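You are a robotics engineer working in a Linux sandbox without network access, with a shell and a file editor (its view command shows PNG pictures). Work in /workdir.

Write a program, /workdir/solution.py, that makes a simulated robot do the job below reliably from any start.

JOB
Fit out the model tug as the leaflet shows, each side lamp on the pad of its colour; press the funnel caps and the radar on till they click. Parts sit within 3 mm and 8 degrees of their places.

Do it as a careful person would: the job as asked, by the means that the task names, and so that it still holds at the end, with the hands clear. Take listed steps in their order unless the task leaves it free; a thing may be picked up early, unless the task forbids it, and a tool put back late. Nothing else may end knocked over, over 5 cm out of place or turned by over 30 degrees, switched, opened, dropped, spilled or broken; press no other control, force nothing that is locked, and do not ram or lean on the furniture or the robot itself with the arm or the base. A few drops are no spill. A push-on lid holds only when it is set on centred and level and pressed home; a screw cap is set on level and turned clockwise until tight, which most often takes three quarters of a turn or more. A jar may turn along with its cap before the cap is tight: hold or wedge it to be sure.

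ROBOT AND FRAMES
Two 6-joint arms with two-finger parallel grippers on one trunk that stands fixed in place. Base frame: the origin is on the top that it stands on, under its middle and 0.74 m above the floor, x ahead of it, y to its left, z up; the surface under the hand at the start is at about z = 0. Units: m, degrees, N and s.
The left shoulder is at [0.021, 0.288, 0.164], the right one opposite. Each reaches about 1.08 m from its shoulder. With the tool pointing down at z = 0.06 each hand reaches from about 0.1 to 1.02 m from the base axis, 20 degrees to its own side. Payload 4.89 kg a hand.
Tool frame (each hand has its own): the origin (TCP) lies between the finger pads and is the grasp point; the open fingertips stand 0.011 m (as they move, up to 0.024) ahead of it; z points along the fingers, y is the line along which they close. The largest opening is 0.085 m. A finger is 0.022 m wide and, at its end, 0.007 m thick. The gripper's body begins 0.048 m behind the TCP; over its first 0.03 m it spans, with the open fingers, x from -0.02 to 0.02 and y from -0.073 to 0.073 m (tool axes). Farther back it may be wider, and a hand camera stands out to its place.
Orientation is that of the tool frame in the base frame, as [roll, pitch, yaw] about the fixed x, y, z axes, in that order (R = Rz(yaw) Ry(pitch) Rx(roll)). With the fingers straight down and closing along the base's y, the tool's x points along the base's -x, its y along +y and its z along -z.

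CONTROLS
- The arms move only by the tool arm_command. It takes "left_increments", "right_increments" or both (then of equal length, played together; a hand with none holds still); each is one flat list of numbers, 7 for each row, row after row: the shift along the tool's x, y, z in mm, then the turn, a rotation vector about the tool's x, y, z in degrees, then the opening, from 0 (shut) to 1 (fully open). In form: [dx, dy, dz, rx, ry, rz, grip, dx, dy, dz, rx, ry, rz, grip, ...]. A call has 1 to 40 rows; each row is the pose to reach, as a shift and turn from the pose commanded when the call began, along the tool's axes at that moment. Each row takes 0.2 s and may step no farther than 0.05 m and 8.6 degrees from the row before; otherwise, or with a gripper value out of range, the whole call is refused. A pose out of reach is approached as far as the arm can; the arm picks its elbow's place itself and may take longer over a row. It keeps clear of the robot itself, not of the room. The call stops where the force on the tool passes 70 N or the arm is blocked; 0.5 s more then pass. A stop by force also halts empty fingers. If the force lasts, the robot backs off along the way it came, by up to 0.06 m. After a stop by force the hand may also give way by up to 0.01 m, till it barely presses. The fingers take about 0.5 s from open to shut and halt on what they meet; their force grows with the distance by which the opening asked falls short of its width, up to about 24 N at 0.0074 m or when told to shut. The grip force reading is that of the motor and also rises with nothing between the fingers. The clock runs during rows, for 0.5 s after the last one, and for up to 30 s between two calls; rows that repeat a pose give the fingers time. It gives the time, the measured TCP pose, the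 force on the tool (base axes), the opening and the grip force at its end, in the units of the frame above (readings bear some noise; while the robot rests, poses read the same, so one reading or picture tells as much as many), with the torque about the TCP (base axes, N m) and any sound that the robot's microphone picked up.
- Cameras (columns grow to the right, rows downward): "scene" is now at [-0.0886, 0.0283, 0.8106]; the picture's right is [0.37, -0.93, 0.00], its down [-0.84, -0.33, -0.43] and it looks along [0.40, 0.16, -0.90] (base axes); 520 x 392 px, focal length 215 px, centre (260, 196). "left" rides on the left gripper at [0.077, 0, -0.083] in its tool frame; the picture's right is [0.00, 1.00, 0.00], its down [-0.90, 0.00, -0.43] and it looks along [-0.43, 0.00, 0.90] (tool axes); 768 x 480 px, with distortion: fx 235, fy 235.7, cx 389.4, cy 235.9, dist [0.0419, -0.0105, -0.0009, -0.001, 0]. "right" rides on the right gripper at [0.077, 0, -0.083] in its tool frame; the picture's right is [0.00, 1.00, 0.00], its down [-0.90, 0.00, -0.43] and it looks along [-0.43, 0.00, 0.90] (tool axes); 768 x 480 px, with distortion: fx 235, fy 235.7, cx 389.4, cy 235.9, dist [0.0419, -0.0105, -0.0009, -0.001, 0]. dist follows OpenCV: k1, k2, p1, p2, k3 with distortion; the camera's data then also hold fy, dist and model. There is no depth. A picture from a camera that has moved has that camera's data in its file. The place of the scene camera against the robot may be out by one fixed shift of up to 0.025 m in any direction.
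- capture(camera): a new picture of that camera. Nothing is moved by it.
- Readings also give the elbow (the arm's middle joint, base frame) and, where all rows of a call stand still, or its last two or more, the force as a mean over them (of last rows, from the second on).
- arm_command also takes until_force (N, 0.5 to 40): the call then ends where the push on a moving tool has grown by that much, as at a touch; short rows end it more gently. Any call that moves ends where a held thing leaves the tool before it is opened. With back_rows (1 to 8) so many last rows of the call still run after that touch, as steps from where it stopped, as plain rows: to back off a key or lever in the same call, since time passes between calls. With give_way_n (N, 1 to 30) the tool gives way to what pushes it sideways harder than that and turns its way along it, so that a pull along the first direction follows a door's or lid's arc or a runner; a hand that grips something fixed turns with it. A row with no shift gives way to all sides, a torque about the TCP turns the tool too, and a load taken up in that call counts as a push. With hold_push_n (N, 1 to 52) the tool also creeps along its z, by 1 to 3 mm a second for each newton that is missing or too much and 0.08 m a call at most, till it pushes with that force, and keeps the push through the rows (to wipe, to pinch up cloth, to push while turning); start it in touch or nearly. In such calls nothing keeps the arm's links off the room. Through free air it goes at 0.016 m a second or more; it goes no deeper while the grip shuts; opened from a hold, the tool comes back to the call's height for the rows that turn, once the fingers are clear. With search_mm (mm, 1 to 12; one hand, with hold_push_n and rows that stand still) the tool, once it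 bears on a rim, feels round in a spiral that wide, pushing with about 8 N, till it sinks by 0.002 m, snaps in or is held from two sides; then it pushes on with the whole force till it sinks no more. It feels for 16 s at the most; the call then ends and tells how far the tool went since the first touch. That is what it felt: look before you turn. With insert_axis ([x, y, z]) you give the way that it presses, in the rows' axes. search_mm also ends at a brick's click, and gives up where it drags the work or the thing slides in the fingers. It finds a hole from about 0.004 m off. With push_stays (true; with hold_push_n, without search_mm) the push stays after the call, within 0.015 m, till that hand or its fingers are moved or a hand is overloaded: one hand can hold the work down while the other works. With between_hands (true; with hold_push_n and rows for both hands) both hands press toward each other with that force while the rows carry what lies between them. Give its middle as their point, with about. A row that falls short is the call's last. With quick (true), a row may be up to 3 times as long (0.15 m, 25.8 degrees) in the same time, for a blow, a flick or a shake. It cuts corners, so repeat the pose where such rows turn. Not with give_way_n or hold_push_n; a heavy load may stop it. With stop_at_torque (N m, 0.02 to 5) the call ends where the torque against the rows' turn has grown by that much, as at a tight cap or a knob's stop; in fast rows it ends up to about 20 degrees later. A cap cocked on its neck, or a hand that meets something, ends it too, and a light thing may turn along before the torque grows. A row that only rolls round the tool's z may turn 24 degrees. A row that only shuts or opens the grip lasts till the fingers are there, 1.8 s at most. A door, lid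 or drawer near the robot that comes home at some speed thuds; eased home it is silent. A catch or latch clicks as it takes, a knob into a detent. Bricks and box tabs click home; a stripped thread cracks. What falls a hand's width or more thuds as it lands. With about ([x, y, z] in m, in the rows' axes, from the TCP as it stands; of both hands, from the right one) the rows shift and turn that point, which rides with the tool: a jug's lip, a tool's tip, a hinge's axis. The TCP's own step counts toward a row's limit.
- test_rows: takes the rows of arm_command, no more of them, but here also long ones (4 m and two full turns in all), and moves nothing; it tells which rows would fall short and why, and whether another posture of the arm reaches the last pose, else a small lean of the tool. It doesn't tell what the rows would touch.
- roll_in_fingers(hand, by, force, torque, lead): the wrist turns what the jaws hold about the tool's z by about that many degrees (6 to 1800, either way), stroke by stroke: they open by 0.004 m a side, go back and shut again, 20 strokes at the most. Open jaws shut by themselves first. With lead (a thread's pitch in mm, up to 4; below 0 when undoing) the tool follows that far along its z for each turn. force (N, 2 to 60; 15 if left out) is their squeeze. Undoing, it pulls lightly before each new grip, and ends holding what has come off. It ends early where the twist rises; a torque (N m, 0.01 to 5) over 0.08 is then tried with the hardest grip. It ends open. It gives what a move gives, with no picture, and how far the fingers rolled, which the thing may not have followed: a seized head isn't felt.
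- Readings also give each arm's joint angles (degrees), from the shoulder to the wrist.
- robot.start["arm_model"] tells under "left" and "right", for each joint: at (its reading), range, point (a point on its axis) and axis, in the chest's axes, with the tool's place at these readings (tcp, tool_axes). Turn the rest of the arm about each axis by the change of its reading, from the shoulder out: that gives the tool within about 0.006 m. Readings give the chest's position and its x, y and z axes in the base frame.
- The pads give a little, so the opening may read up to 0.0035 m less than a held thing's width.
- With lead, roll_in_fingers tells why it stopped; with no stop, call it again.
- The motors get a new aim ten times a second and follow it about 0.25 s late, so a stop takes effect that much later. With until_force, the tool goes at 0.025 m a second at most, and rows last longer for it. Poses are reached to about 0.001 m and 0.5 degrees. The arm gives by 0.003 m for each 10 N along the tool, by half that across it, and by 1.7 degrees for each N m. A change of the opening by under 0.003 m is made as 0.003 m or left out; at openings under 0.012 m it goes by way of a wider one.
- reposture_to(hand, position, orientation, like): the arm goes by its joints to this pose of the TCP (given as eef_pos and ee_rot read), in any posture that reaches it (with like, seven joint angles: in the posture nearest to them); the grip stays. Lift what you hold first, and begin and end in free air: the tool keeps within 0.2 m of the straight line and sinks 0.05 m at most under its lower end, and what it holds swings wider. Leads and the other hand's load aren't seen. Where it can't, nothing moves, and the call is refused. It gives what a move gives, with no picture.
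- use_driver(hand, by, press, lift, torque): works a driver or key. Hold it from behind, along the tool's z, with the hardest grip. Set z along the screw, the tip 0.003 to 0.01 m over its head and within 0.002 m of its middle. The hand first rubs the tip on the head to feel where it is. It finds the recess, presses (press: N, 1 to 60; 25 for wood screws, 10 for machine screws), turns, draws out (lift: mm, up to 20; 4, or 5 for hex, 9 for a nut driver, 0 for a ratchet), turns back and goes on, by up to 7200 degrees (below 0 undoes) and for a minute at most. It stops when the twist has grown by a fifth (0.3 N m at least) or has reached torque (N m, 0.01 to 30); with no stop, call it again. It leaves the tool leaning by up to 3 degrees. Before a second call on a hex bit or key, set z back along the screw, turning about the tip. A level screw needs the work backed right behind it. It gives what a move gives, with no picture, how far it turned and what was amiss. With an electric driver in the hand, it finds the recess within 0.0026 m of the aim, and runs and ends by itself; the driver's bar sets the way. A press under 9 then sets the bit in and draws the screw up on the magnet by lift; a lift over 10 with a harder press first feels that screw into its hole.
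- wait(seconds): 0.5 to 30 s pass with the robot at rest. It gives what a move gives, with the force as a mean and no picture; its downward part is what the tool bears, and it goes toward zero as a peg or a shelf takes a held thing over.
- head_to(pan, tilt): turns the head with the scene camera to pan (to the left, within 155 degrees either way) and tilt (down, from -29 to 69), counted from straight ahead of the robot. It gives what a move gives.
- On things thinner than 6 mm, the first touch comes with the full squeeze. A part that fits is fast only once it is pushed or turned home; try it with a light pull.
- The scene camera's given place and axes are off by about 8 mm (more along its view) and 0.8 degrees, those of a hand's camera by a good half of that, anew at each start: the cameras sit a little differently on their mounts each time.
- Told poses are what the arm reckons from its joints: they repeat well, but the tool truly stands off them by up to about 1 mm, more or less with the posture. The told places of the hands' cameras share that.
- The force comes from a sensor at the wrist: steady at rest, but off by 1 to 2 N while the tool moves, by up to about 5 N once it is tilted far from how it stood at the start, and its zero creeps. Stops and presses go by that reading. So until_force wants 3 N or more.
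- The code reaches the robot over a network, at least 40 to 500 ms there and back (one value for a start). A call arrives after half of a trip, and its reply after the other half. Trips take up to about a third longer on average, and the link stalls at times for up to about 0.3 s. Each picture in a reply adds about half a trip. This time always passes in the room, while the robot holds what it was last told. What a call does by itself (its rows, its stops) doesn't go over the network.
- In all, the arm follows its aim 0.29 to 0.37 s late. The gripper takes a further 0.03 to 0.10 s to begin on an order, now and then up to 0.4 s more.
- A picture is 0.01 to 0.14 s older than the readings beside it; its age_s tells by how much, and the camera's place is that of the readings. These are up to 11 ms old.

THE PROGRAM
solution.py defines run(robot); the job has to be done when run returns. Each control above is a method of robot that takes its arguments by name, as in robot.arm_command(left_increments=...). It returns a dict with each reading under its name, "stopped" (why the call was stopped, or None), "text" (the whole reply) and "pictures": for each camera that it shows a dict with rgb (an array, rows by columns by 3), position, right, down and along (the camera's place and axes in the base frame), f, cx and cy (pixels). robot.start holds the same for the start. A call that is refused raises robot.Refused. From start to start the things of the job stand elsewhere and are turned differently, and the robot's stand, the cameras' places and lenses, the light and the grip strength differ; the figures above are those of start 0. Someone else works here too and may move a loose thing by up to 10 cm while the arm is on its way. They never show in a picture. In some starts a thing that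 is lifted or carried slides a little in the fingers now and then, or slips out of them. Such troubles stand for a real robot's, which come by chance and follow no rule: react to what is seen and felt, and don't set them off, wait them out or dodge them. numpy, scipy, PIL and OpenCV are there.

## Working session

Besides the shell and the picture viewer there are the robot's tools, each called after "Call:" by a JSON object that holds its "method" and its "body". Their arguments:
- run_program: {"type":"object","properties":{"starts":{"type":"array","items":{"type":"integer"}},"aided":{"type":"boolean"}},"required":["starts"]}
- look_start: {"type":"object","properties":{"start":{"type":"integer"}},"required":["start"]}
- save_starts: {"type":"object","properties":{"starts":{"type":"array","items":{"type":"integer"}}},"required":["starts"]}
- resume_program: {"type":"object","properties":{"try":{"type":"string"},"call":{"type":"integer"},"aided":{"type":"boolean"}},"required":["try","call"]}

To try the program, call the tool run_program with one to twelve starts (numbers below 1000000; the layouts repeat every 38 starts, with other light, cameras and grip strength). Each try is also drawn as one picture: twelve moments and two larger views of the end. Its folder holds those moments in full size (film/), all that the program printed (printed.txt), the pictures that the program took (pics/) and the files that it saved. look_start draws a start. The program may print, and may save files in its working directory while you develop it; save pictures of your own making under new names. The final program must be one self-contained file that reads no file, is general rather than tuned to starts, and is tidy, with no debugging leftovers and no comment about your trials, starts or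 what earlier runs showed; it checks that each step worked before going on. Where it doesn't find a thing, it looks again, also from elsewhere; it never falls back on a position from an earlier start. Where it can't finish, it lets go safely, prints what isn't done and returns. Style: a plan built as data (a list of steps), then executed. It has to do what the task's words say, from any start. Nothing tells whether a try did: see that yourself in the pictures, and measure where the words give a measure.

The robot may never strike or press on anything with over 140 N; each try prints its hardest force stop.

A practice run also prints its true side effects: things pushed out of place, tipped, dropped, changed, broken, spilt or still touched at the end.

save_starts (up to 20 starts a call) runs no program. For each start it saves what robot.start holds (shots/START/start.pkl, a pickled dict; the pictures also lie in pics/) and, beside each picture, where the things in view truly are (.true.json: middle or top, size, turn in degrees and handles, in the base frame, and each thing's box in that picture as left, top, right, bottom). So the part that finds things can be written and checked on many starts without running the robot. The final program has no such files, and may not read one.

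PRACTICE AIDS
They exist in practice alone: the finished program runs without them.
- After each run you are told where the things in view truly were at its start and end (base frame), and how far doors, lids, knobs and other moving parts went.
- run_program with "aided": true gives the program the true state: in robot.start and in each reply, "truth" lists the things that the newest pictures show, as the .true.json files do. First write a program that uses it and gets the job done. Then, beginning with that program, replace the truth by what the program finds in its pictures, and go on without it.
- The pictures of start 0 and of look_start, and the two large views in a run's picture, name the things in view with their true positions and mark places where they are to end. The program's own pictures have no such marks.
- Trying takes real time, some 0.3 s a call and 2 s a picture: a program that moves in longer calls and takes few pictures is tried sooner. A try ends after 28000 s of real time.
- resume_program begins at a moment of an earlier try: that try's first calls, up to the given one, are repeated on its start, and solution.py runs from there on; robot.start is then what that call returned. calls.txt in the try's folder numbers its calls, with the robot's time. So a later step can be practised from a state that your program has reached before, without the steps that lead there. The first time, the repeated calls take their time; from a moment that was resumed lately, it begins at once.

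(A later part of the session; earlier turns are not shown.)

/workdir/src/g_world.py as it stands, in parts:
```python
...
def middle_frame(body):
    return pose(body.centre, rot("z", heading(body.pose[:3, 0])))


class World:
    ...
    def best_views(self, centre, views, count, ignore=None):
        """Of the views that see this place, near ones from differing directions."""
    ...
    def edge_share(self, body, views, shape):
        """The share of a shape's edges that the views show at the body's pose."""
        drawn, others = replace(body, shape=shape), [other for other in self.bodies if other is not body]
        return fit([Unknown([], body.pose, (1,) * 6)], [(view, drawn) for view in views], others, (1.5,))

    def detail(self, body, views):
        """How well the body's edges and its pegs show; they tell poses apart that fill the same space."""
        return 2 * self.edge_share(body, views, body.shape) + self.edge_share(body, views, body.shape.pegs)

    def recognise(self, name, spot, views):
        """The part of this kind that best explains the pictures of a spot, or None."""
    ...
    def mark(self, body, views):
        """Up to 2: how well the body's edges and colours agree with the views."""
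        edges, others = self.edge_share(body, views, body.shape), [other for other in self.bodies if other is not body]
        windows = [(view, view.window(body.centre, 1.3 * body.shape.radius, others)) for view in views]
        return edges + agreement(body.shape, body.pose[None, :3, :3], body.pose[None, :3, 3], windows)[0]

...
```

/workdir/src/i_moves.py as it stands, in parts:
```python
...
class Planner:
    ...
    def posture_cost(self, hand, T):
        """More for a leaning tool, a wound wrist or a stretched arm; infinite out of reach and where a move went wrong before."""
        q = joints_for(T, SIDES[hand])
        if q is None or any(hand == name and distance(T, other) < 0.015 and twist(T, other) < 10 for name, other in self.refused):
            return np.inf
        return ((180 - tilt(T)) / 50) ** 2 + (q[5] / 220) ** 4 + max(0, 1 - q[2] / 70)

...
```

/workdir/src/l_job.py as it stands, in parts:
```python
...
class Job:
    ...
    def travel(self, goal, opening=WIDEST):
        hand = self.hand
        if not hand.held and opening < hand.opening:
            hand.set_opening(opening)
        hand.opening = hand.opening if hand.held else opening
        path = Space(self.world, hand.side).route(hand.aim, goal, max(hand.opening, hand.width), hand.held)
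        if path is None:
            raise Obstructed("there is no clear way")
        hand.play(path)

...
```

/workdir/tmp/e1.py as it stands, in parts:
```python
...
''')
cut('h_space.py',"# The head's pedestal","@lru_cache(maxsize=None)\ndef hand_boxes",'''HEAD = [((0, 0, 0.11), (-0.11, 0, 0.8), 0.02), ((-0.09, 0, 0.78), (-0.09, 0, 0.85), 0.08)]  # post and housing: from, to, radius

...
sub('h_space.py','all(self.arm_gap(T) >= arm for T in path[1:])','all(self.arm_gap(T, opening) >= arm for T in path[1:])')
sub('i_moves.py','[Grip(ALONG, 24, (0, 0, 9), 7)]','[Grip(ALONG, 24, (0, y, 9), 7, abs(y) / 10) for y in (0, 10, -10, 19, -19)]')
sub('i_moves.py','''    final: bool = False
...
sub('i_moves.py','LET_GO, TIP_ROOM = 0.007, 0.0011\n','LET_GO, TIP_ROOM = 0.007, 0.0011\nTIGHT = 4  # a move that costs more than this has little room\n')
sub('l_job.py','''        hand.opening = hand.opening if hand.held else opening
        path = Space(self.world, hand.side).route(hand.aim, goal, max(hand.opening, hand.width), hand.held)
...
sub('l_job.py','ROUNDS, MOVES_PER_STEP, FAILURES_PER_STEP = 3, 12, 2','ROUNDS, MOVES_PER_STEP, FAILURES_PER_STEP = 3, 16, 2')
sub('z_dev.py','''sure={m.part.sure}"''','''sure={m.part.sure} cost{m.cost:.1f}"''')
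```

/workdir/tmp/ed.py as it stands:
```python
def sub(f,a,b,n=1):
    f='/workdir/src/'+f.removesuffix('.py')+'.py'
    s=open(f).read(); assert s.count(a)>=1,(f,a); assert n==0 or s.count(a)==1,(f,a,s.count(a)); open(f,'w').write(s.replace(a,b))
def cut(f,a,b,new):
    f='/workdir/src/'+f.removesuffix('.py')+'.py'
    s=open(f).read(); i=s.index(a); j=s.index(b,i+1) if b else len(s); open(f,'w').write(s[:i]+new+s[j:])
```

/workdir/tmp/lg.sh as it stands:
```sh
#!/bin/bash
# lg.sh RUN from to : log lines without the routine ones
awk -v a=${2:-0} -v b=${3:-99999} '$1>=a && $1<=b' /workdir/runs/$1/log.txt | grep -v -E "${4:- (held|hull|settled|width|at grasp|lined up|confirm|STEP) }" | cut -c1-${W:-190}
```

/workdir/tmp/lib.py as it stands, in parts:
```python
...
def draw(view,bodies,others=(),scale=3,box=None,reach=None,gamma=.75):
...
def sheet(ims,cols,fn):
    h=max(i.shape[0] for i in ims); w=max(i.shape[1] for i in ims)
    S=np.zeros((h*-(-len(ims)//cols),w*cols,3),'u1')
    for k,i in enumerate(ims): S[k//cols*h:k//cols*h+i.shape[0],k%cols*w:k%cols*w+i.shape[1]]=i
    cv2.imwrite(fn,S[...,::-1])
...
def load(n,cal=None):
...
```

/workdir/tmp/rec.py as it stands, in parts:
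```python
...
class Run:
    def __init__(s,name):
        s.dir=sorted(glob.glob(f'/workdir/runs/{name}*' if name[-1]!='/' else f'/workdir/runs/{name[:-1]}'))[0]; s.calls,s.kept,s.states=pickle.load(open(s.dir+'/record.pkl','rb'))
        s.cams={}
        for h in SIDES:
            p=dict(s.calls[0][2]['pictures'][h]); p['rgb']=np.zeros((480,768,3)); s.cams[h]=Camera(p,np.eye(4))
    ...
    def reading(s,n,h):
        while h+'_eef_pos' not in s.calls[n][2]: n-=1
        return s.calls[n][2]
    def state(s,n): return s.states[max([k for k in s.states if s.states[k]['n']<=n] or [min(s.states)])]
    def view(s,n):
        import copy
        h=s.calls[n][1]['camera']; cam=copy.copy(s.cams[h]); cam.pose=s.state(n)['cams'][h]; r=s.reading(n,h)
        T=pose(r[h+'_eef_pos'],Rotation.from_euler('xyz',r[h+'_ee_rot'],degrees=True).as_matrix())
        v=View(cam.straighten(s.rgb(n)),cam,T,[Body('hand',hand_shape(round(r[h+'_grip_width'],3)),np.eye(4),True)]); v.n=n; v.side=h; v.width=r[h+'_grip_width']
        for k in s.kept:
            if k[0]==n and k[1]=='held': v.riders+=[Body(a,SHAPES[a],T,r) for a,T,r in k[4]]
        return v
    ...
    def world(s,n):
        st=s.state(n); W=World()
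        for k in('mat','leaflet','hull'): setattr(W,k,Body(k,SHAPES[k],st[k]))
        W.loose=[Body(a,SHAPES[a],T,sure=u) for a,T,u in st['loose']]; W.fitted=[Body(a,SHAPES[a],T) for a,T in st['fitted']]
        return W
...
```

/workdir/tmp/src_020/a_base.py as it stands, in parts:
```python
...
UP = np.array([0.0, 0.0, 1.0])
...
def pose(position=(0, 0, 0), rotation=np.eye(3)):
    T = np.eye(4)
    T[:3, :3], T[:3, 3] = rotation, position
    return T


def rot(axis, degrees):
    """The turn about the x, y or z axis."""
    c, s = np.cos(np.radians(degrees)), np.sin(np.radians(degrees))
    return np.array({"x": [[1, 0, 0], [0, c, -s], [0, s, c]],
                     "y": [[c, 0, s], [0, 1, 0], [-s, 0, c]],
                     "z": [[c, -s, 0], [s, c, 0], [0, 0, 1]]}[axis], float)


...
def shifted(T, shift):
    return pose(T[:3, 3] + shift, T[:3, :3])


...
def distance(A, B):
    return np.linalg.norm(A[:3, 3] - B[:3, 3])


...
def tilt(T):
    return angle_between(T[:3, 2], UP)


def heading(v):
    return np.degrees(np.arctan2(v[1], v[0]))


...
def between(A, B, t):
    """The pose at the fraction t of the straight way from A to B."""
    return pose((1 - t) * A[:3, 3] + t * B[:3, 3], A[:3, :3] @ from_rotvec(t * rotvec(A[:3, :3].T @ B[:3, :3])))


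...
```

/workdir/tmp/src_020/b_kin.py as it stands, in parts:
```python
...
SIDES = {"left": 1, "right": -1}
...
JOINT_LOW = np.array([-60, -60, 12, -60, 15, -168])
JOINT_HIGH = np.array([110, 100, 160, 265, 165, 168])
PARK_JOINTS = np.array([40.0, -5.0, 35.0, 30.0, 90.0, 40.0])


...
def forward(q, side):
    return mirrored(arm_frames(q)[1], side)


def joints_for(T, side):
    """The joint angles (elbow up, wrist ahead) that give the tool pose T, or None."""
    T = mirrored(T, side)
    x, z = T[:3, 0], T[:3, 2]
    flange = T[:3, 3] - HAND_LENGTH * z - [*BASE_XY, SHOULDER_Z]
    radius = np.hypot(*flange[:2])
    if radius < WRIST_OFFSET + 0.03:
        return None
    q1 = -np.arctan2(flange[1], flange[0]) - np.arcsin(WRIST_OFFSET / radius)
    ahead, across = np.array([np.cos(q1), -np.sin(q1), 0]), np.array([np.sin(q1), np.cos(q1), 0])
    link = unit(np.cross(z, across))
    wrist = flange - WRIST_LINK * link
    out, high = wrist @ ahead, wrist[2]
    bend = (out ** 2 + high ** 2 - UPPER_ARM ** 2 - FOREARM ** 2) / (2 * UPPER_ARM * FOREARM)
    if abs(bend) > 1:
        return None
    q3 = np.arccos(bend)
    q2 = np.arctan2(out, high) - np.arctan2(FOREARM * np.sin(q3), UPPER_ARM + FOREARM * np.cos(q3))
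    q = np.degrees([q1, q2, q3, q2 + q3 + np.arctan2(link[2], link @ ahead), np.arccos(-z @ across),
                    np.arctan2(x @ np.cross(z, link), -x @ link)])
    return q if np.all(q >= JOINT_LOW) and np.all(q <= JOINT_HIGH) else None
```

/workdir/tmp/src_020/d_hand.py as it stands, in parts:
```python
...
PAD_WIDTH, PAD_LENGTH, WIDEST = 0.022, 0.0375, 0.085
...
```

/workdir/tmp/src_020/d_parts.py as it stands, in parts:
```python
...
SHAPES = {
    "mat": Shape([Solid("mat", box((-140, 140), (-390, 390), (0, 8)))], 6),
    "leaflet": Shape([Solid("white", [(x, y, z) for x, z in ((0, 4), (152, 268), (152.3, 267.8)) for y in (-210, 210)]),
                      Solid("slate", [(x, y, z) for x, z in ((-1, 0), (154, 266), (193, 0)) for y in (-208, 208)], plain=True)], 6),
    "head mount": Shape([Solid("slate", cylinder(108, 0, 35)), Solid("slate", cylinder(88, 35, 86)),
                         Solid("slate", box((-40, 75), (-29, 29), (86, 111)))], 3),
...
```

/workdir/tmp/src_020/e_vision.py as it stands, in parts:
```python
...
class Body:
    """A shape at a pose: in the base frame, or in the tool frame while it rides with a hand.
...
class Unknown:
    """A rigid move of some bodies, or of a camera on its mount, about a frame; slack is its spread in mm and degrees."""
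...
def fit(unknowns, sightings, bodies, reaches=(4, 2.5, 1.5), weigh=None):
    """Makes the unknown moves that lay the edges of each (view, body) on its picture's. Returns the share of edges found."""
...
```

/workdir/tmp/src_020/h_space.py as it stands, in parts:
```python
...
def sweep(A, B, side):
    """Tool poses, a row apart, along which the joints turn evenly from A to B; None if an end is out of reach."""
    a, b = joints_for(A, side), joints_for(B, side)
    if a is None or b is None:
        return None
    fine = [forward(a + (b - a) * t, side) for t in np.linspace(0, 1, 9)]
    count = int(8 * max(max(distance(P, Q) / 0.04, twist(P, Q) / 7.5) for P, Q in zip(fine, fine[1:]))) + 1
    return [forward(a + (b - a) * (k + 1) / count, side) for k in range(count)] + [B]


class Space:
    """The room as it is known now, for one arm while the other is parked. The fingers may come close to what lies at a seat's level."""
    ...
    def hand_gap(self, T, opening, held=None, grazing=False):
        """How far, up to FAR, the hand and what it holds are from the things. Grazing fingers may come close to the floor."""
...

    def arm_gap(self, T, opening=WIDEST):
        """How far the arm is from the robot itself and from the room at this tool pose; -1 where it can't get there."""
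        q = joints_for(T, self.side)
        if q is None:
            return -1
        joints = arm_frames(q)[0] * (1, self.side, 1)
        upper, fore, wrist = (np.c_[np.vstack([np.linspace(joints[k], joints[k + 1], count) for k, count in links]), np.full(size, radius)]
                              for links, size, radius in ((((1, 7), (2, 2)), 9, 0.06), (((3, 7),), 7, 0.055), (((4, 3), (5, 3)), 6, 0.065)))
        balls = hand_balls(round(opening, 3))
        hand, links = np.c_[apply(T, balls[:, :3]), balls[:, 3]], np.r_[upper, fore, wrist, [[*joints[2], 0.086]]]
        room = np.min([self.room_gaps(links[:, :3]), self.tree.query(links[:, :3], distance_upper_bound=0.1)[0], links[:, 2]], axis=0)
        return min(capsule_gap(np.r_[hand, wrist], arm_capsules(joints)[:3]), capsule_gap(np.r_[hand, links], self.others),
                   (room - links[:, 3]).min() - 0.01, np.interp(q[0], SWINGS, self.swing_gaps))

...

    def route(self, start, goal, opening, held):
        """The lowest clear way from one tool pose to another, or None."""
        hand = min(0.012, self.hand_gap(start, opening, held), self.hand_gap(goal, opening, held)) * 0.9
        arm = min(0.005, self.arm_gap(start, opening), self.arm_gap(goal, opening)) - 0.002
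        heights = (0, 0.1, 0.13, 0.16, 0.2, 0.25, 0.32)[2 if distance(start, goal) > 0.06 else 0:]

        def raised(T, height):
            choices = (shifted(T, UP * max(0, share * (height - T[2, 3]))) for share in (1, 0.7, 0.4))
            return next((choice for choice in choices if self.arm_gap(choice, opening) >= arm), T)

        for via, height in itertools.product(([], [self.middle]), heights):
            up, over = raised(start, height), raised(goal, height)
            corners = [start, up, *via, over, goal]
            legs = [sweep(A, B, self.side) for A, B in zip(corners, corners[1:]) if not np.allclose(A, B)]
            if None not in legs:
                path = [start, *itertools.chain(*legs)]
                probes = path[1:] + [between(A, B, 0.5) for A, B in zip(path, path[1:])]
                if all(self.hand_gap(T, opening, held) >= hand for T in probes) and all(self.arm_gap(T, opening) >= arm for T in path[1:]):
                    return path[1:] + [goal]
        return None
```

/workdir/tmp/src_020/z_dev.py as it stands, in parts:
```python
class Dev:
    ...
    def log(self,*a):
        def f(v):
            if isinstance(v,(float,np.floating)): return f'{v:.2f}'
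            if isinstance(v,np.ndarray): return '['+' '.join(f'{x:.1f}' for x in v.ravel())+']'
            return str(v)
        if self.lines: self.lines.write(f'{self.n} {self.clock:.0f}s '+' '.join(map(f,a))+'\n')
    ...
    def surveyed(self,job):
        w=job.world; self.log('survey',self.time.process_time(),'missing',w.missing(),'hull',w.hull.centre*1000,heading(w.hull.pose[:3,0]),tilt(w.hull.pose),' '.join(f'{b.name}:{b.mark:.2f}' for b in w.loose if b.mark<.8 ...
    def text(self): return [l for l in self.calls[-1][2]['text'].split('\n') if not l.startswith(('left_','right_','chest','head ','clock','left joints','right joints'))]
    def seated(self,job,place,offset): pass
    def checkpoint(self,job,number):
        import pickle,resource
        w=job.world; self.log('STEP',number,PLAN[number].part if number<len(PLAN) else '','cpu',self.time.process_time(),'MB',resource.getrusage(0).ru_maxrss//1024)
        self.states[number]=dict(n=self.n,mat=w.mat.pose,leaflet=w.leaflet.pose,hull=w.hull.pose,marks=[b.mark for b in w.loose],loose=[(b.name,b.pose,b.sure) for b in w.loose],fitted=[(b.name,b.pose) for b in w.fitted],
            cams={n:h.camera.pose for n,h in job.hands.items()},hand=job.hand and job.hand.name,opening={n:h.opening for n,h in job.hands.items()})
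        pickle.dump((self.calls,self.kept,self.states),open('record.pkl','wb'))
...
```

View /workdir/runs/021_start197/film.png

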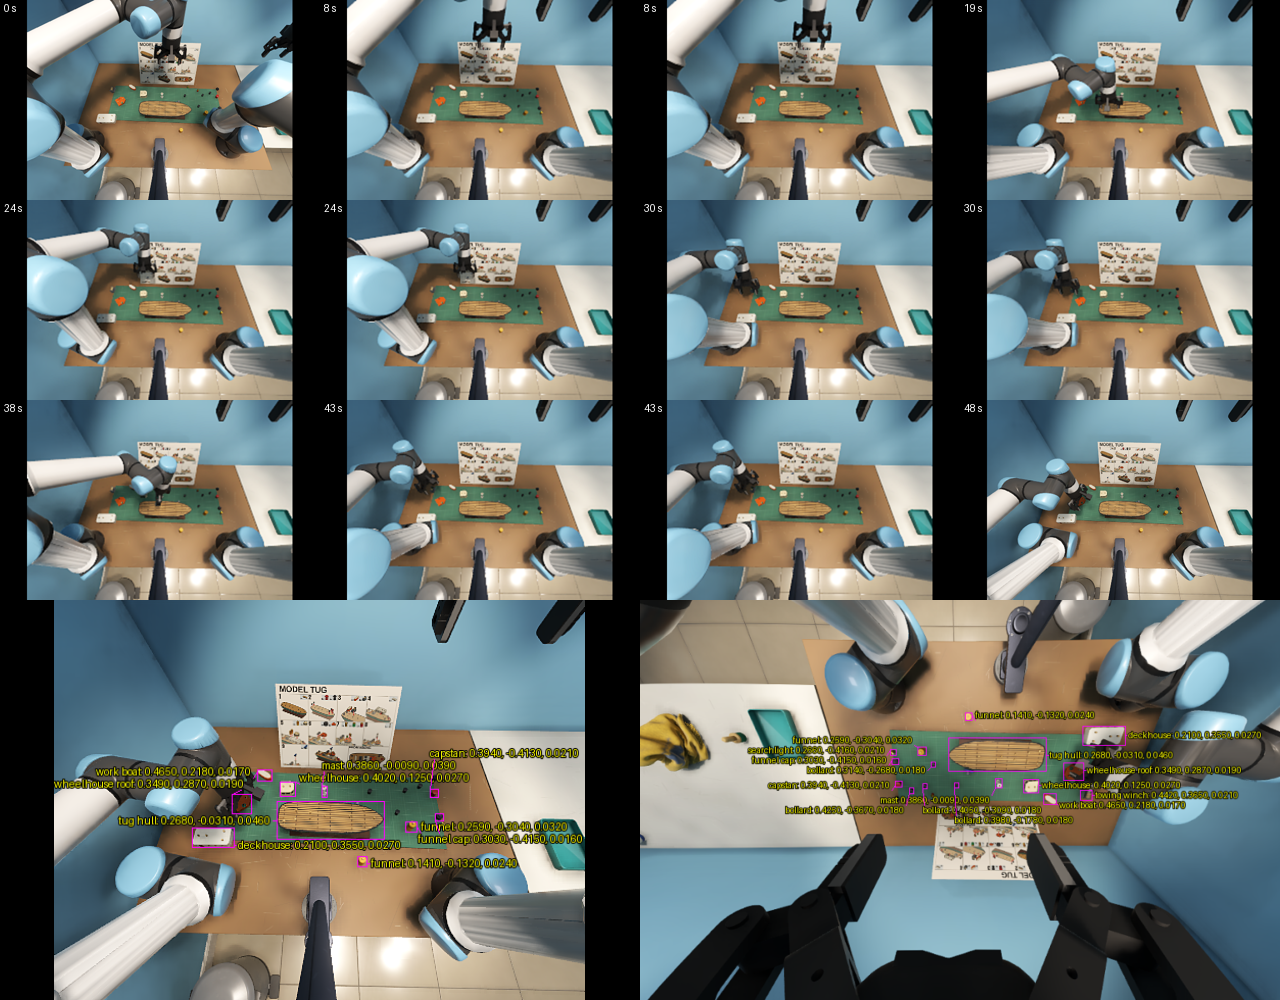

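```bash
cd /workdir; export OMP_NUM_THREADS=1; tmp/lg.sh 021_start213 170 236 | head -20; cat > tmp/t.py <<'E'
exec(open('tmp/rec.py').read())
def tool(R,n,h):
    r=R.reading(n,h); return pose(r[h+'_eef_pos'],Rotation.from_euler('xyz',r[h+'_ee_rot'],degrees=True).as_matrix()),r
R=Run('021_start197'); W=R.world(99); T,r=tool(R,25,'left'); S=Space(W,1); P=forward(PARK_JOINTS,1)
print(joints_for(T,1),r['left_joint angles'],S.walls,S.arm_gap(T),S.arm_gap(P),S.hand_gap(T,WIDEST),S.hand_gap(P,WIDEST))
for via in([],[S.middle]):
    c=[T,*via,P]; path=sum((sweep(A,B,1) for A,B in zip(c,c[1:])),[])
    print([round(S.arm_gap(X)*1000) for X in path],[round(S.hand_gap(X,WIDEST)*1000) for X in path])
R=Run('021_start213'); W=R.world(236); h=R.state(236)['hand']; T,r=tool(R,236,h); S=Space(W,SIDES[h]); held=[Body(a,SHAPES[a],X,True) for k in R.kept if k[1]=='held' for a,X,_ in k[4]][-1]
print(h,T[:3,3],joints_for(T,SIDES[h]),r[h+'_joint angles'],S.walls,S.arm_gap(T,.03),S.hand_gap(T,r[h+'_grip_width'],held))
for dz in(.01,.03,.06,.1,.15): X=shifted(T,UP*dz); print(dz,joints_for(X,SIDES[h]),S.arm_gap(X,.03),S.hand_gap(X,r[h+'_grip_width'],held))
E
python3 tmp/t.py; ls runs/021_start207 runs/021_start207/pics; cat runs/021_start207/pics/000_right.json | head -c 600; ls shots | tr '\n' ' '
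```

```text
172 322s lowered [0.0 0.2 0.3]
175 325s sits capstan 1.20 0.35 [-0.0 0.1 0.2 0.1 0.1 -0.5] []
175 325s move work boat final right at [380. 301.  17.] w24 tilt0 lean0>7 sure=False cost0.1
182 341s inspect work boat 0.94 [-0.7 -0.3 0.2 0.2 -1.6 -0.5] 1.59
182 341s move work boat final right at [379. 301.  17.] w24 tilt2 lean2>7 sure=True cost0.1
198 369s lowered [-0.5 -0.2 0.2]
201 372s sits work boat 1.00 0.23 [-0.1 -0.5 0.0 -2.1 0.2 0.0] [161.8 57.2 79.6 44.5]
201 372s move winch aside right at [362. 457.  20.] w42 tilt27 lean8>35 sure=False cost1.5
208 386s inspect winch 0.69 [0.7 1.3 0.5 0.4 -4.6 1.5] 22.06
208 386s move winch aside right at [361. 457.  21.] w42 tilt22 lean6>28 sure=True cost1.4
218 403s TROUBLE there is no clear way
219 404s TROUBLE there is no clear way
220 406s TROUBLE there is no clear way
221 407s TROUBLE there is no clear way
222 409s TROUBLE there is no clear way
223 410s TROUBLE there is no clear way
224 412s TROUBLE there is no clear way
225 413s TROUBLE there is no clear way
226 415s TROUBLE there is no clear way
227 416s TROUBLE there is no clear way
[ 10.6  -33.62 140.61 106.16  84.97  80.66] [10.6, -33.6, 0.0, 140.6, 106.2, 85.0, 80.7] [0.7  0.54] 0.008260245511811601 0.027733241251507952 0.015 0.015
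[4, 0, -4, -6, -8, -9, -9, -9, -8, -6, -3, 0, 4, 9, 15, 21, 28, 28] [15, 15, 15, 15, 15, 15, 15, 15, 15, 15, 15, 15, 15, 15, 15, 15, 15, 15]
[4, 2, 0, 0, 2, 5, 9, 15, 22, 30, 30, 30, 30, 30, 29, 29, 29, 29, 28, 28, 28, 28, 28, 28] [15, 15, 15, 15, 15, 15, 15, 15, 15, 15, 15, 15, 15, 15, 15, 15, 15, 15, 15, 15, 15, 15, 15, 15]
right [0.36 0.46 0.09] None [62.5, 77.4, 0.0, 2.8, 83.5, 88.9, -23.3] [0.69 0.64] -1 0.015
0.01 None -1 0.015
0.03 None -1 0.015
0.06 None -1 0.015
0.1 None -1 0.015
0.15 None -1 0.015
runs/021_start207:
calls.txt
film
film.png
log.txt
pics
printed.txt
solution.py

runs/021_start207/pics:
000_left.json
000_left.png
000_right.json
000_right.png
000_scene.json
000_scene.png
{"position": [0.2407, -0.79, 0.3962], "right": [-0.0005, 1.0, -0.0017], "down": [0.9027, 0.0012, 0.4302], "along": [0.4302, -0.0013, -0.9027], "f": 235.0, "cx": 389.4, "cy": 235.9, "fy": 235.7, "dist": [0.0419, -0.0105, -0.0009, -0.001, 0], "model": "radial", "age_s": 0.114}0 1 10 11 12 13 14 15 16 17 18 19 2 20 21 22 23 24 25 26 27 28 29 3 30 31 32 33 34 35 36 37 4 5 6 7 8 9 
```

```bash
cd /workdir; export OMP_NUM_THREADS=1; cat > tmp/t.py <<'E'
exec(open('tmp/lib.py').read())
for k in range(38):
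    s=pickle.load(open(f'shots/{k}/start.pkl','rb')); o=f'{k:2}'
    for h,sd in SIDES.items():
        T=pose(s[h+'_eef_pos'],Rotation.from_euler('xyz',s[h+'_ee_rot'],degrees=True).as_matrix()); U=shifted(T,UP*(.45-T[2,3])); q=joints_for(U,sd)
        o+=f" | {np.round(T[:3,3]*1000).astype(int)} {np.delete(np.round(s[h+'_joint angles']).astype(int),2)} {'ok' if q is not None else 'NONE'}"
    if 'NONE' in o or k<3 or abs(s['right_joint angles'][0])>30 or abs(s['left_joint angles'][0])>35: print(o)
E
python3 tmp/t.py
```

```text
 0 | [543 138 353] [16  7 82 89 90 16] ok | [ 483 -374  368] [-12 -12  97  86  90 -12] ok
 1 | [472 -52 278] [37 17 80 98 90 37] ok | [ 393 -460  304] [-30 -26 116  90  90 -31] ok
 2 | [472 -47 287] [36 16 80 96 90 36] ok | [ 404 -567  315] [-44 -20 111  91  90 -44] ok
 3 | [472  46 387] [28  7 77 84 90 28] ok | [ 511 -539  375] [-32  -6  92  86  90 -32] ok
 5 | [389   6 373] [37  3 84 86 90 37] ok | [ 507 -514  353] [-29  -8  96  89  90 -29] ok
 8 | [385 -51 314] [42  9 85 94 90 42] ok | [ 466 -488  337] [-28 -14 104  90  90 -28] ok
10 | [468 -81 374] [39 20 63 82 90 39] ok | [ 472 -480  294] [-27 -13 109  96  90 -27] ok
12 | [474 -21 300] [34 14 82 95 90 34] ok | [ 485 -628  334] [-42  -5  97  92  90 -43] ok
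14 | [384 -63 329] [43 10 82 92 90 43] ok | [ 315 -788  322] [-73  -9 102  93  90 -73] NONE
16 | [388  -4 363] [38  4 84 87 90 38] ok | [ 480 -439  353] [-21 -13 100  88  90 -21] ok
17 | [384 -53 354] [42  9 79 88 90 42] ok | [ 319 -791  362] [-72  -8  95  87  90 -72] NONE
18 | [472 -53 280] [37 17 80 97 90 37] ok | [ 410 -546  350] [-41 -20 106  86  90 -41] ok
19 | [388 -32 338] [40  7 84 91 90 40] ok | [ 442 -462  284] [-27 -18 114  96  90 -26] ok
21 | [560  43 356] [25 16 70 86 90 25] ok | [ 384 -459  356] [-31 -27 109  82  90 -31] ok
22 | [475 -18 298] [34 13 82 95 90 34] ok | [ 395 -481  348] [-34 -25 109  84  90 -34] ok
24 | [475   0 289] [32 12 86 97 90 32] ok | [ 467 -571  313] [-38 -11 104  94  90 -38] ok
25 | [555  84 384] [21 13 70 83 90 21] ok | [ 577 -565  301] [-30   4  92  97  90 -30] ok
26 | [388   3 369] [37  3 84 87 90 37] ok | [ 508 -572  311] [-35  -5 100  95  90 -35] ok
28 | [560 -10 324] [29 21 68 89 90 29] ok | [ 350 -482  282] [-39 -32 122  90  90 -39] ok
35 | [560  25 327] [26 18 72 90 90 26] ok | [ 475 -608  320] [-41  -8 101  93  90 -42] ok
37 | [388 -18 372] [39  5 81 86 90 39] ok | [ 320 -787  296] [-72  -8 105  97  90 -72] NONE
```

View /workdir/runs/021_start207/film.png

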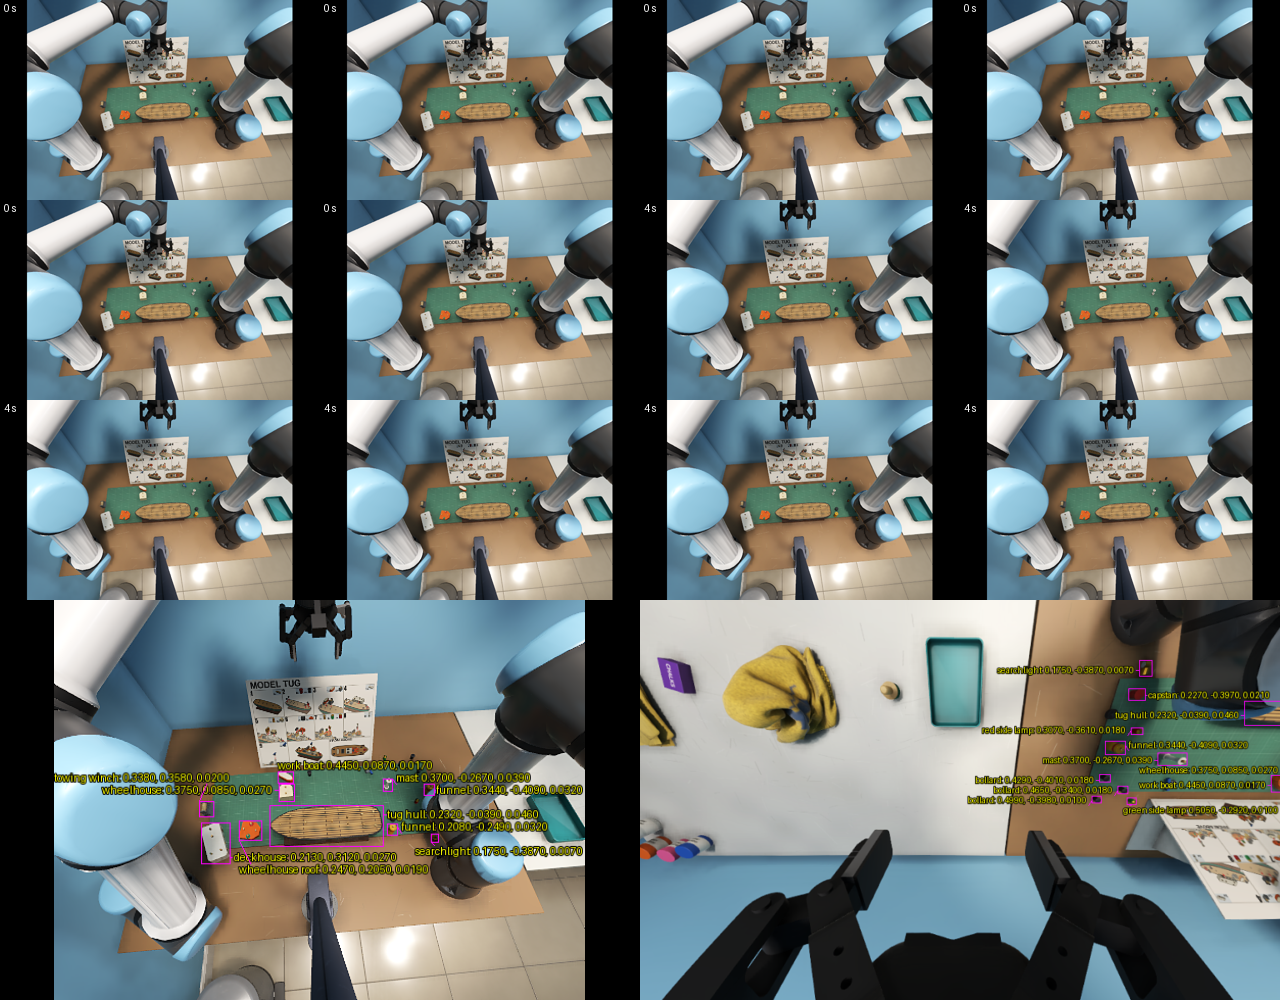

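```bash
cd /workdir; export OMP_NUM_THREADS=1; cat > tmp/e.py <<'E'
exec(open('/workdir/tmp/ed.py').read())
sub('b_kin.py','''def joints_for(T, side):
    """The joint angles (elbow up, wrist ahead) that give the tool pose T, or None."""''','''def joints_for(T, side, overrun=0):
    """The joint angles (elbow up, wrist ahead) that give the tool pose T, or None. They may overrun their ranges by so many degrees."""''')
sub('b_kin.py','''    if abs(bend) > 1:
        return None
    q3 = np.arccos(bend)''','''    if abs(bend) > 1 + overrun / 1000:
        return None
    q3 = np.arccos(np.clip(bend, -1, 1))''')
sub('b_kin.py','np.all(q >= JOINT_LOW) and np.all(q <= JOINT_HIGH)','np.all(q >= JOINT_LOW - overrun) and np.all(q <= JOINT_HIGH + overrun)')
sub('b_kin.py','''JOINT_HIGH = np.array([110, 100, 160, 265, 165, 168])
''','''JOINT_HIGH = np.array([110, 100, 160, 265, 165, 168])
OVERRUN = 60  # goals are chosen within the ranges above, but an arm may find itself this far outside them
''')
sub('h_space.py','a, b = joints_for(A, side), joints_for(B, side)','a, b = joints_for(A, side, OVERRUN), joints_for(B, side, OVERRUN)')
sub('h_space.py','def arm_gap(self, T, opening=WIDEST):','def arm_gap(self, T, opening=WIDEST, overrun=0):')
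sub('h_space.py','q = joints_for(T, self.side)','q = joints_for(T, self.side, overrun)')
cut('h_space.py','    def route(',None,'''    def route(self, start, goal, opening, held, squeezes=(0,)):
        """The lowest clear way from one tool pose to another, or None. If need be, so much of the room to spare is given up."""
        hand = min(0.012, self.hand_gap(start, opening, held), self.hand_gap(goal, opening, held)) * 0.9
        arm = min(0.005, self.arm_gap(start, opening, OVERRUN), self.arm_gap(goal, opening, OVERRUN)) - 0.002
        heights = (0, 0.1, 0.13, 0.16, 0.2, 0.25, 0.32)[2 if distance(start, goal) > 0.06 else 0:]

        def raised(T, height):
            choices = (shifted(T, UP * max(0, share * (height - T[2, 3]))) for share in (1, 0.7, 0.4))
            return next((choice for choice in choices if self.arm_gap(choice, opening) >= arm - squeeze), T)

        for squeeze, via, height in itertools.product(squeezes, ([], [self.middle]), heights):
            corners = [start, raised(start, height), *via, raised(goal, height), goal]
            legs = [sweep(A, B, self.side) for A, B in zip(corners, corners[1:]) if not np.allclose(A, B)]
            if None not in legs:
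                path = [start, *itertools.chain(*legs)]
                probes = path[1:] + [between(A, B, 0.5) for A, B in zip(path, path[1:])]
                if (all(self.hand_gap(T, opening, held) >= min(hand, max(hand - squeeze, 0.3 * hand)) for T in probes) and
                        all(self.arm_gap(T, opening, OVERRUN) >= arm - squeeze for T in path[1:])):
                    return path[1:] + [goal]
        return None
''')
sub('l_job.py','max(hand.opening, hand.width), hand.held)','max(hand.opening, hand.width), hand.held, (0, 0.004, 0.01))')
sub('i_moves.py','max(0, 1 - q[2] / 70)','max(0, 1 - q[2] / 70) + max(0, 3 - q[2] / 10)')
sub('z_dev.py',"w=job.world; self.log('STEP'","w=job.world\n        if not w.hull: return\n        self.log('STEP'")
E
python3 tmp/e.py; python3 build.py; for s in 191 200 216 218 220 221; do echo == $s; tmp/lg.sh 021_start$s | grep -B2 -A1 "TROUBLE\|REPLY.*reach" | cut -c1-200; done
```

```text
2052 lines
== 191
173 438s move None None
173 438s inspect winch
173 438s TROUBLE there is no way to take the winch
213 519s move winch final right at [361. 362.  23.] w42 tilt1 lean1>0 sure=False cost0.3
== 200
348 643s inspect roof 1.04 [-0.5 -0.2 0.2 -0.2 -0.3 0.1] 11.98
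348 643s move roof final left at [477. 384.  18.] w58 tilt12 lean12>4 sure=True cost0.5
360 668s TROUBLE the part slipped out of the fingers
369 682s inspect roof 1.06 [-6.0 4.2 7.5 -10.4 6.9 -113.0] 10.59
--
470 861s inspect radar 1.15 [0.0 0.1 0.1 -0.3 1.3 -0.4] 88.66
470 861s move radar aside left at [ 486. -142.    8.] w39 tilt89 lean0>1 sure=True cost-0.1
474 871s TROUBLE the fingers met something on the way to the radar
475 873s move radar aside right at [ 486. -142.    8.] w39 tilt89 lean0>1 sure=False cost0.2
== 216
45 74s room 0.29 0.55 0.34
45 74s move bollard final right at [ 386. -246.   18.] w16 tilt0 lean0>0 sure=True cost0.0
48 109s TROUBLE the bollard does not show where it was
48 109s move bollard final right at [ 387. -243.   18.] w16 tilt0 lean0>0 sure=False cost0.0
--
548 1029s inspect radar 1.14 [0.6 -1.8 -1.0 -0.2 -1.3 -11.0] 90.11
548 1029s move radar aside right at [372.  71.  15.] w34 tilt90 lean20>20 sure=True cost0.9
558 1054s TROUBLE the part slipped out of the fingers
568 1072s inspect radar
== 218
138 289s inspect capstan 1.21 [-0.5 1.1 -0.1 0.3 0.2 90.0] 84.85
138 289s move capstan aside left at [ 167. -364.   11.] w29 tilt85 lean20>16 sure=True cost1.2
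144 304s TROUBLE the fingers did not close on the capstan as they should
146 307s move capstan aside left at [ 167. -364.   11.] w30 tilt85 lean20>17 sure=False cost1.3
== 220
80 163s sits bollard 0.88 0.25 [-0.2 -0.1 -0.2 0.2 0.1 0.1] []
80 163s move bollard final right at [ 353. -143.   18.] w16 tilt0 lean0>1 sure=True cost0.0
85 172s TROUBLE the fingers did not close on the bollard as they should
87 176s move bollard final right at [ 353. -143.   18.] w16 tilt0 lean0>1 sure=False cost0.0
--
179 340s inspect winch 0.52 [-12.0 -9.9 12.0 -110.3 -10.7 -121.6] 91.28
179 340s move winch aside right at [421. 426.  21.] w53 tilt91 lean20>21 sure=True cost0.7
189 359s TROUBLE the fingers did not close on the winch as they should
191 362s move winch aside right at [426. 428.  20.] w33 tilt97 lean20>22 sure=False cost1.1
--
290 552s inspect wheelhouse 1.10 [0.5 0.8 0.3 0.7 -0.4 -0.2] 11.05
290 552s move wheelhouse aside left at [197. 461.  24.] w49 tilt11 lean46>55 sure=True cost5.5
298 578s REPLY None ["left hand out of reach, approached as far as the arm can: row 7 (row 7: the arm would meet the robot's body; short by 0.004 m and 0.0 degrees)"]
298 578s TROUBLE the arm fell short
299 579s move wheelhouse aside right at [197. 461.  24.] w49 tilt11 lean46>55 sure=False cost5.9
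310 609s inspect wheelhouse 0.97 [0.5 0.1 0.1 1.8 -1.4 -1.4] 8.84
310 609s move wheelhouse aside left at [197. 460.  24.] w46 tilt9 lean30>25 sure=True cost2.8
317 632s TROUBLE the wheelhouse does not show where it was
317 632s move wheelhouse aside right at [197. 461.  24.] w49 tilt12 lean45>55 sure=False cost5.9
329 672s inspect wheelhouse 1.13 [-0.3 0.4 -0.2 0.4 0.4 0.4] 11.44
329 672s move wheelhouse aside right at [197. 461.  24.] w49 tilt11 lean46>55 sure=True cost5.5
334 689s REPLY None ["right hand out of reach, approached as far as the arm can: row 6 (row 6: the arm would meet the robot's body; short by 0.006 m and 0.0 degrees)"]
334 689s TROUBLE the arm fell short
335 690s move wheelhouse aside right at [197. 461.  24.] w6 tilt11 lean22>28 sure=False cost6.1
--
570 1138s inspect radar 0.85 [-0.8 -1.2 6.7 6.3 3.9 -171.6] 94.13
570 1138s move radar aside right at [286. -91.  16.] w38 tilt94 lean32>62 sure=True cost3.0
579 1155s TROUBLE the fingers met something on the way to the radar
580 1157s move radar aside right at [286. -90.  16.] w38 tilt118 lean20>8 sure=False cost0.3
== 221
152 308s inspect work boat 1.10 [-0.0 0.3 -0.1 -2.1 -1.1 -179.9] 23.88
152 308s move work boat aside right at [225. 456.  13.] w30 tilt24 lean20>38 sure=True cost2.5
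158 324s TROUBLE the fingers did not close on the work boat as they should
160 328s move work boat aside right at [225. 456.  13.] w58 tilt24 lean24>43 sure=False cost3.0
```

```bash
cd /workdir; export OMP_NUM_THREADS=1; grep -h " survey " runs/021*/log.txt | cut -c1-220; cat > tmp/t.py <<'E'
exec(open('tmp/rec.py').read())
R=Run('021_start191'); W=R.world(50); print([(b.name,(b.centre*1000).round(),round(tilt(b.pose))) for b in W.loose if b.name=='winch'])
ims=[]
R=Run('021_start220'); W=R.world(172); ns=[n for n in range(172,180) if R.calls[n][0]=='capture'][-3:]; V=[R.view(n) for n in ns]
d=[b for b in W.loose if b.name=='winch'][0]; W.loose.remove(d); print(d.centre,tilt(d.pose))
old=World.detail
def det(s,b,v):
    r=old(s,b,v); print('   opt',round(heading(b.pose[:3,0])),round(tilt(b.pose),1),(b.centre*1000).round(1),round(b.mark,2),round(r,2)); return r
World.detail=det
b=W.recognise('winch',d.centre,V); ims+=[draw(v,[b],scale=400,gamma=.6) for v in V]
World.detail=old
for k in range(5):
    b=W.recognise('winch',d.centre,V); print(heading(b.pose[:3,0]),tilt(b.pose),b.centre*1000,b.mark)
t=Body('winch',d.shape,pose((.420,.431,.008),rot('z',-176))); fit([Unknown([t],middle_frame(t),(2,2,1.5,8,8,8))],[(v,t) for v in V],W.bodies,(3,2,1.5)); print('truth',W.mark(t,V),W.detail(t,V),t.centre)
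ims+=[draw(v,[t],scale=400,gamma=.6) for v in V]
sheet(ims,3,'tmp/o.png')
E
python3 tmp/t.py
```

```text
45 89s survey 43.97 missing [] hull [200.2 65.3 45.1] 104.93 0.07 work boat:0.62 winch:0.55
213 519s survey 157.51 missing [] hull [200.2 65.3 45.4] 104.94 0.09 winch:0.78
45 72s survey 42.39 missing [] hull [191.4 14.1 43.5] -118.09 3.82 winch:0.71 work boat:0.69
45 72s survey 34.26 missing [] hull [199.2 119.1 45.0] -68.71 6.48 work boat:0.75
45 74s survey 40.65 missing [] hull [214.9 5.1 45.5] -89.99 0.01 work boat:0.71 winch:0.68
45 72s survey 36.45 missing [] hull [179.9 70.1 41.8] 90.95 7.02 work boat:0.79
45 74s survey 41.42 missing [] hull [272.0 49.7 45.5] -90.78 0.02 work boat:0.74
46 82s survey 40.84 missing [] hull [220.2 -69.0 45.3] -86.15 0.30 work boat:0.62
45 74s survey 51.69 missing [] hull [212.6 130.1 44.0] 171.90 0.71 winch:0.62 work boat:0.58
45 76s survey 39.72 missing [] hull [226.9 69.1 44.0] 130.54 1.61 wheelhouse:0.58
45 74s survey 39.51 missing [] hull [265.2 55.0 45.5] -90.03 0.01 wheelhouse:0.52
[('winch', array([  2., 363.,  12.]), 12)]
[0.42 0.42 0.02] 10.690165868429323
   opt -177 0.9 [419.9 430.8  23.9] 0.6 0.25
   opt 43 103.7 [417.9 428.7  19.3] 0.51 0.07
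   opt 127 88.8 [419.2 430.9  24.8] 0.23 0.09
   opt 3 173.1 [420.4 429.9  22.7] -0.07 0.12
   opt -18 91.7 [419.8 431.1  24. ] 0.41 0.09
   opt -121 14.0 [418.1 428.9  19. ] 0.47 0.08
   opt -145 79.0 [418.  429.   19.1] 0.21 0.06
   opt 57 164.9 [418.1 428.4  19.3] -0.07 0.06
   opt -177 0.9 [419.9 430.8  23.9] 0.6 0.25
   opt 127 88.8 [419.2 430.9  24.8] 0.23 0.09
   opt 3 173.1 [420.4 429.9  22.7] -0.07 0.12
   opt -18 91.7 [419.8 431.1  24. ] 0.41 0.09
-175.92743200995227 0.4538637416154832 [420.01 430.78  23.76] 0.6175866815999347
57.86886862739234 103.02648390730127 [417.82 425.87  20.33] 0.5044848250702261
2.237907436873392 86.54638576535095 [421.03 425.4   21.82] 0.5237361780964687
95.45785672695789 0.919378597393425 [419.44 423.58  24.52] 0.5045007852988944
-176.0248640151024 0.6805149481162142 [419.97 430.7   23.79] 0.6164448419060259
truth 0.6183697943050996 0.27237869583752483 [0.42 0.43 0.02]
```

View /workdir/tmp/o.png

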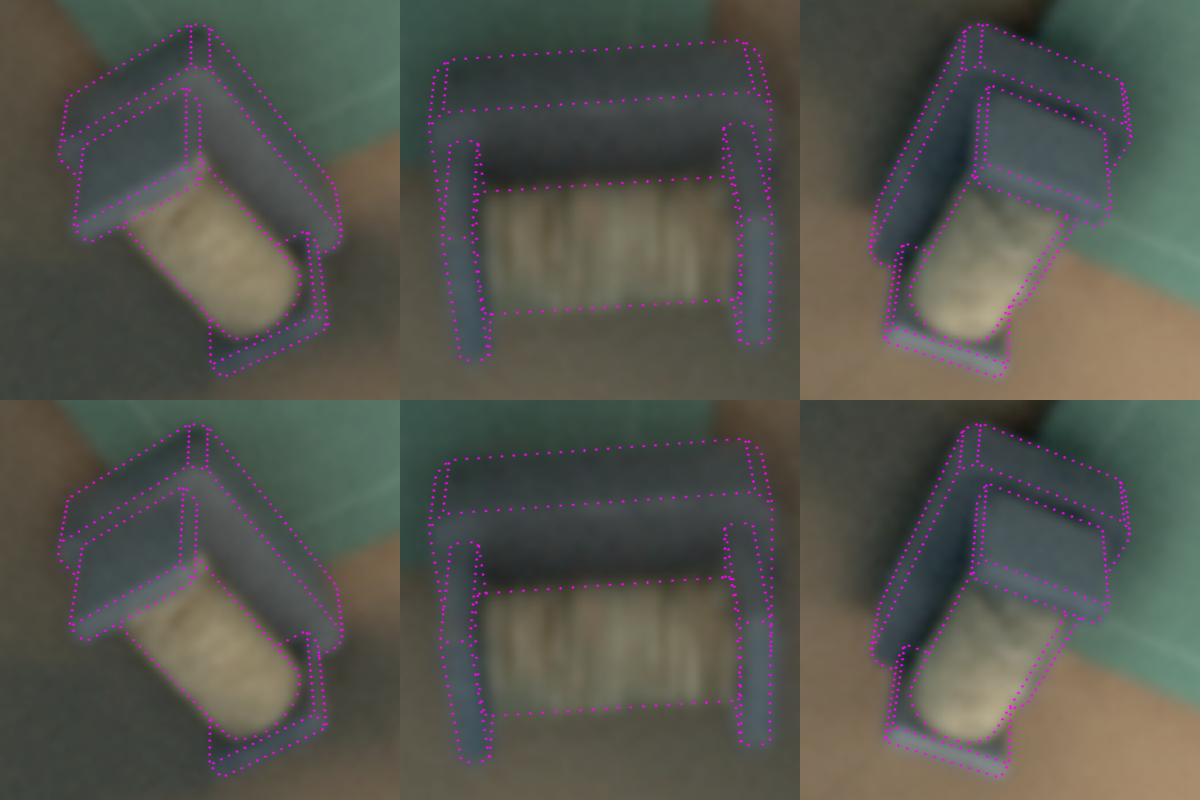

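```bash
cd /workdir; export OMP_NUM_THREADS=1; cat > tmp/t.py <<'E'
exec(open('tmp/rec.py').read())
import collections
D=collections.defaultdict(list)
for d in sorted(glob.glob('runs/02[01]*')):
    if not os.path.exists(d+'/record.pkl'): continue
    R=Run(os.path.basename(d)+'/')
    if 0 not in R.states: continue
    n0=R.states[0]['n']; ns=[n for n in range(1,n0+1) if R.calls[n][0]=='capture']; V=[R.view(n) for n in ns[2:]]; W=R.world(n0)
    for b in W.loose:
        vs=W.best_views(b.centre,V,4,b)
        D[b.name].append((round(W.edge_share(b,vs,b.shape),2) if vs else -1,d[-3:]))
for k,v in D.items(): v.sort(); print(k,v[:5],v[len(v)//2][0])
E
python3 tmp/t.py
```

```text
bollard [(np.float64(0.17), '130'), (np.float64(0.17), '148'), (np.float64(0.21), '150'), (np.float64(0.25), '213'), (np.float64(0.25), '222')] 0.37
capstan [(np.float64(0.19), '141'), (np.float64(0.24), '212'), (np.float64(0.25), '220'), (np.float64(0.31), '148'), (np.float64(0.32), '125')] 0.38
funnel [(np.float64(0.17), '148'), (np.float64(0.18), '148'), (np.float64(0.21), '128'), (np.float64(0.22), '130'), (np.float64(0.22), '132')] 0.28
funnel cap [(np.float64(0.18), '148'), (np.float64(0.21), '220'), (np.float64(0.22), '135'), (np.float64(0.22), '216'), (np.float64(0.23), '143')] 0.31
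wheelhouse [(np.float64(0.1), '221'), (np.float64(0.13), '222'), (np.float64(0.2), '218'), (np.float64(0.24), '128'), (np.float64(0.25), '138')] 0.32
searchlight [(np.float64(0.19), '148'), (np.float64(0.19), '220'), (np.float64(0.2), '141'), (np.float64(0.23), '138'), (np.float64(0.23), '200')] 0.28
mast [(np.float64(0.24), '220'), (np.float64(0.25), '128'), (np.float64(0.25), '135'), (np.float64(0.27), '148'), (np.float64(0.28), '138')] 0.32
green lamp [(np.float64(0.16), '148'), (np.float64(0.22), '135'), (np.float64(0.22), '218'), (np.float64(0.23), '220'), (np.float64(0.24), '138')] 0.26
roof [(np.float64(0.21), '191'), (np.float64(0.24), '212'), (np.float64(0.27), '128'), (np.float64(0.27), '138'), (np.float64(0.27), '218')] 0.29
work boat [(np.float64(0.16), '138'), (np.float64(0.17), '191'), (np.float64(0.18), '133'), (np.float64(0.18), '149'), (np.float64(0.18), '200')] 0.2
red lamp [(np.float64(0.22), '149'), (np.float64(0.23), '128'), (np.float64(0.23), '148'), (np.float64(0.23), '200'), (np.float64(0.23), '220')] 0.27
radar [(np.float64(0.2), '148'), (np.float64(0.22), '216'), (np.float64(0.26), '222'), (np.float64(0.28), '128'), (np.float64(0.28), '218')] 0.3
winch [(np.float64(0.04), '220'), (np.float64(0.05), '149'), (np.float64(0.05), '191'), (np.float64(0.05), '212'), (np.float64(0.06), '130')] 0.21
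deckhouse [(np.float64(0.18), '125'), (np.float64(0.33), '212'), (np.float64(0.34), '221'), (np.float64(0.37), '138'), (np.float64(0.37), '191')] 0.41
```

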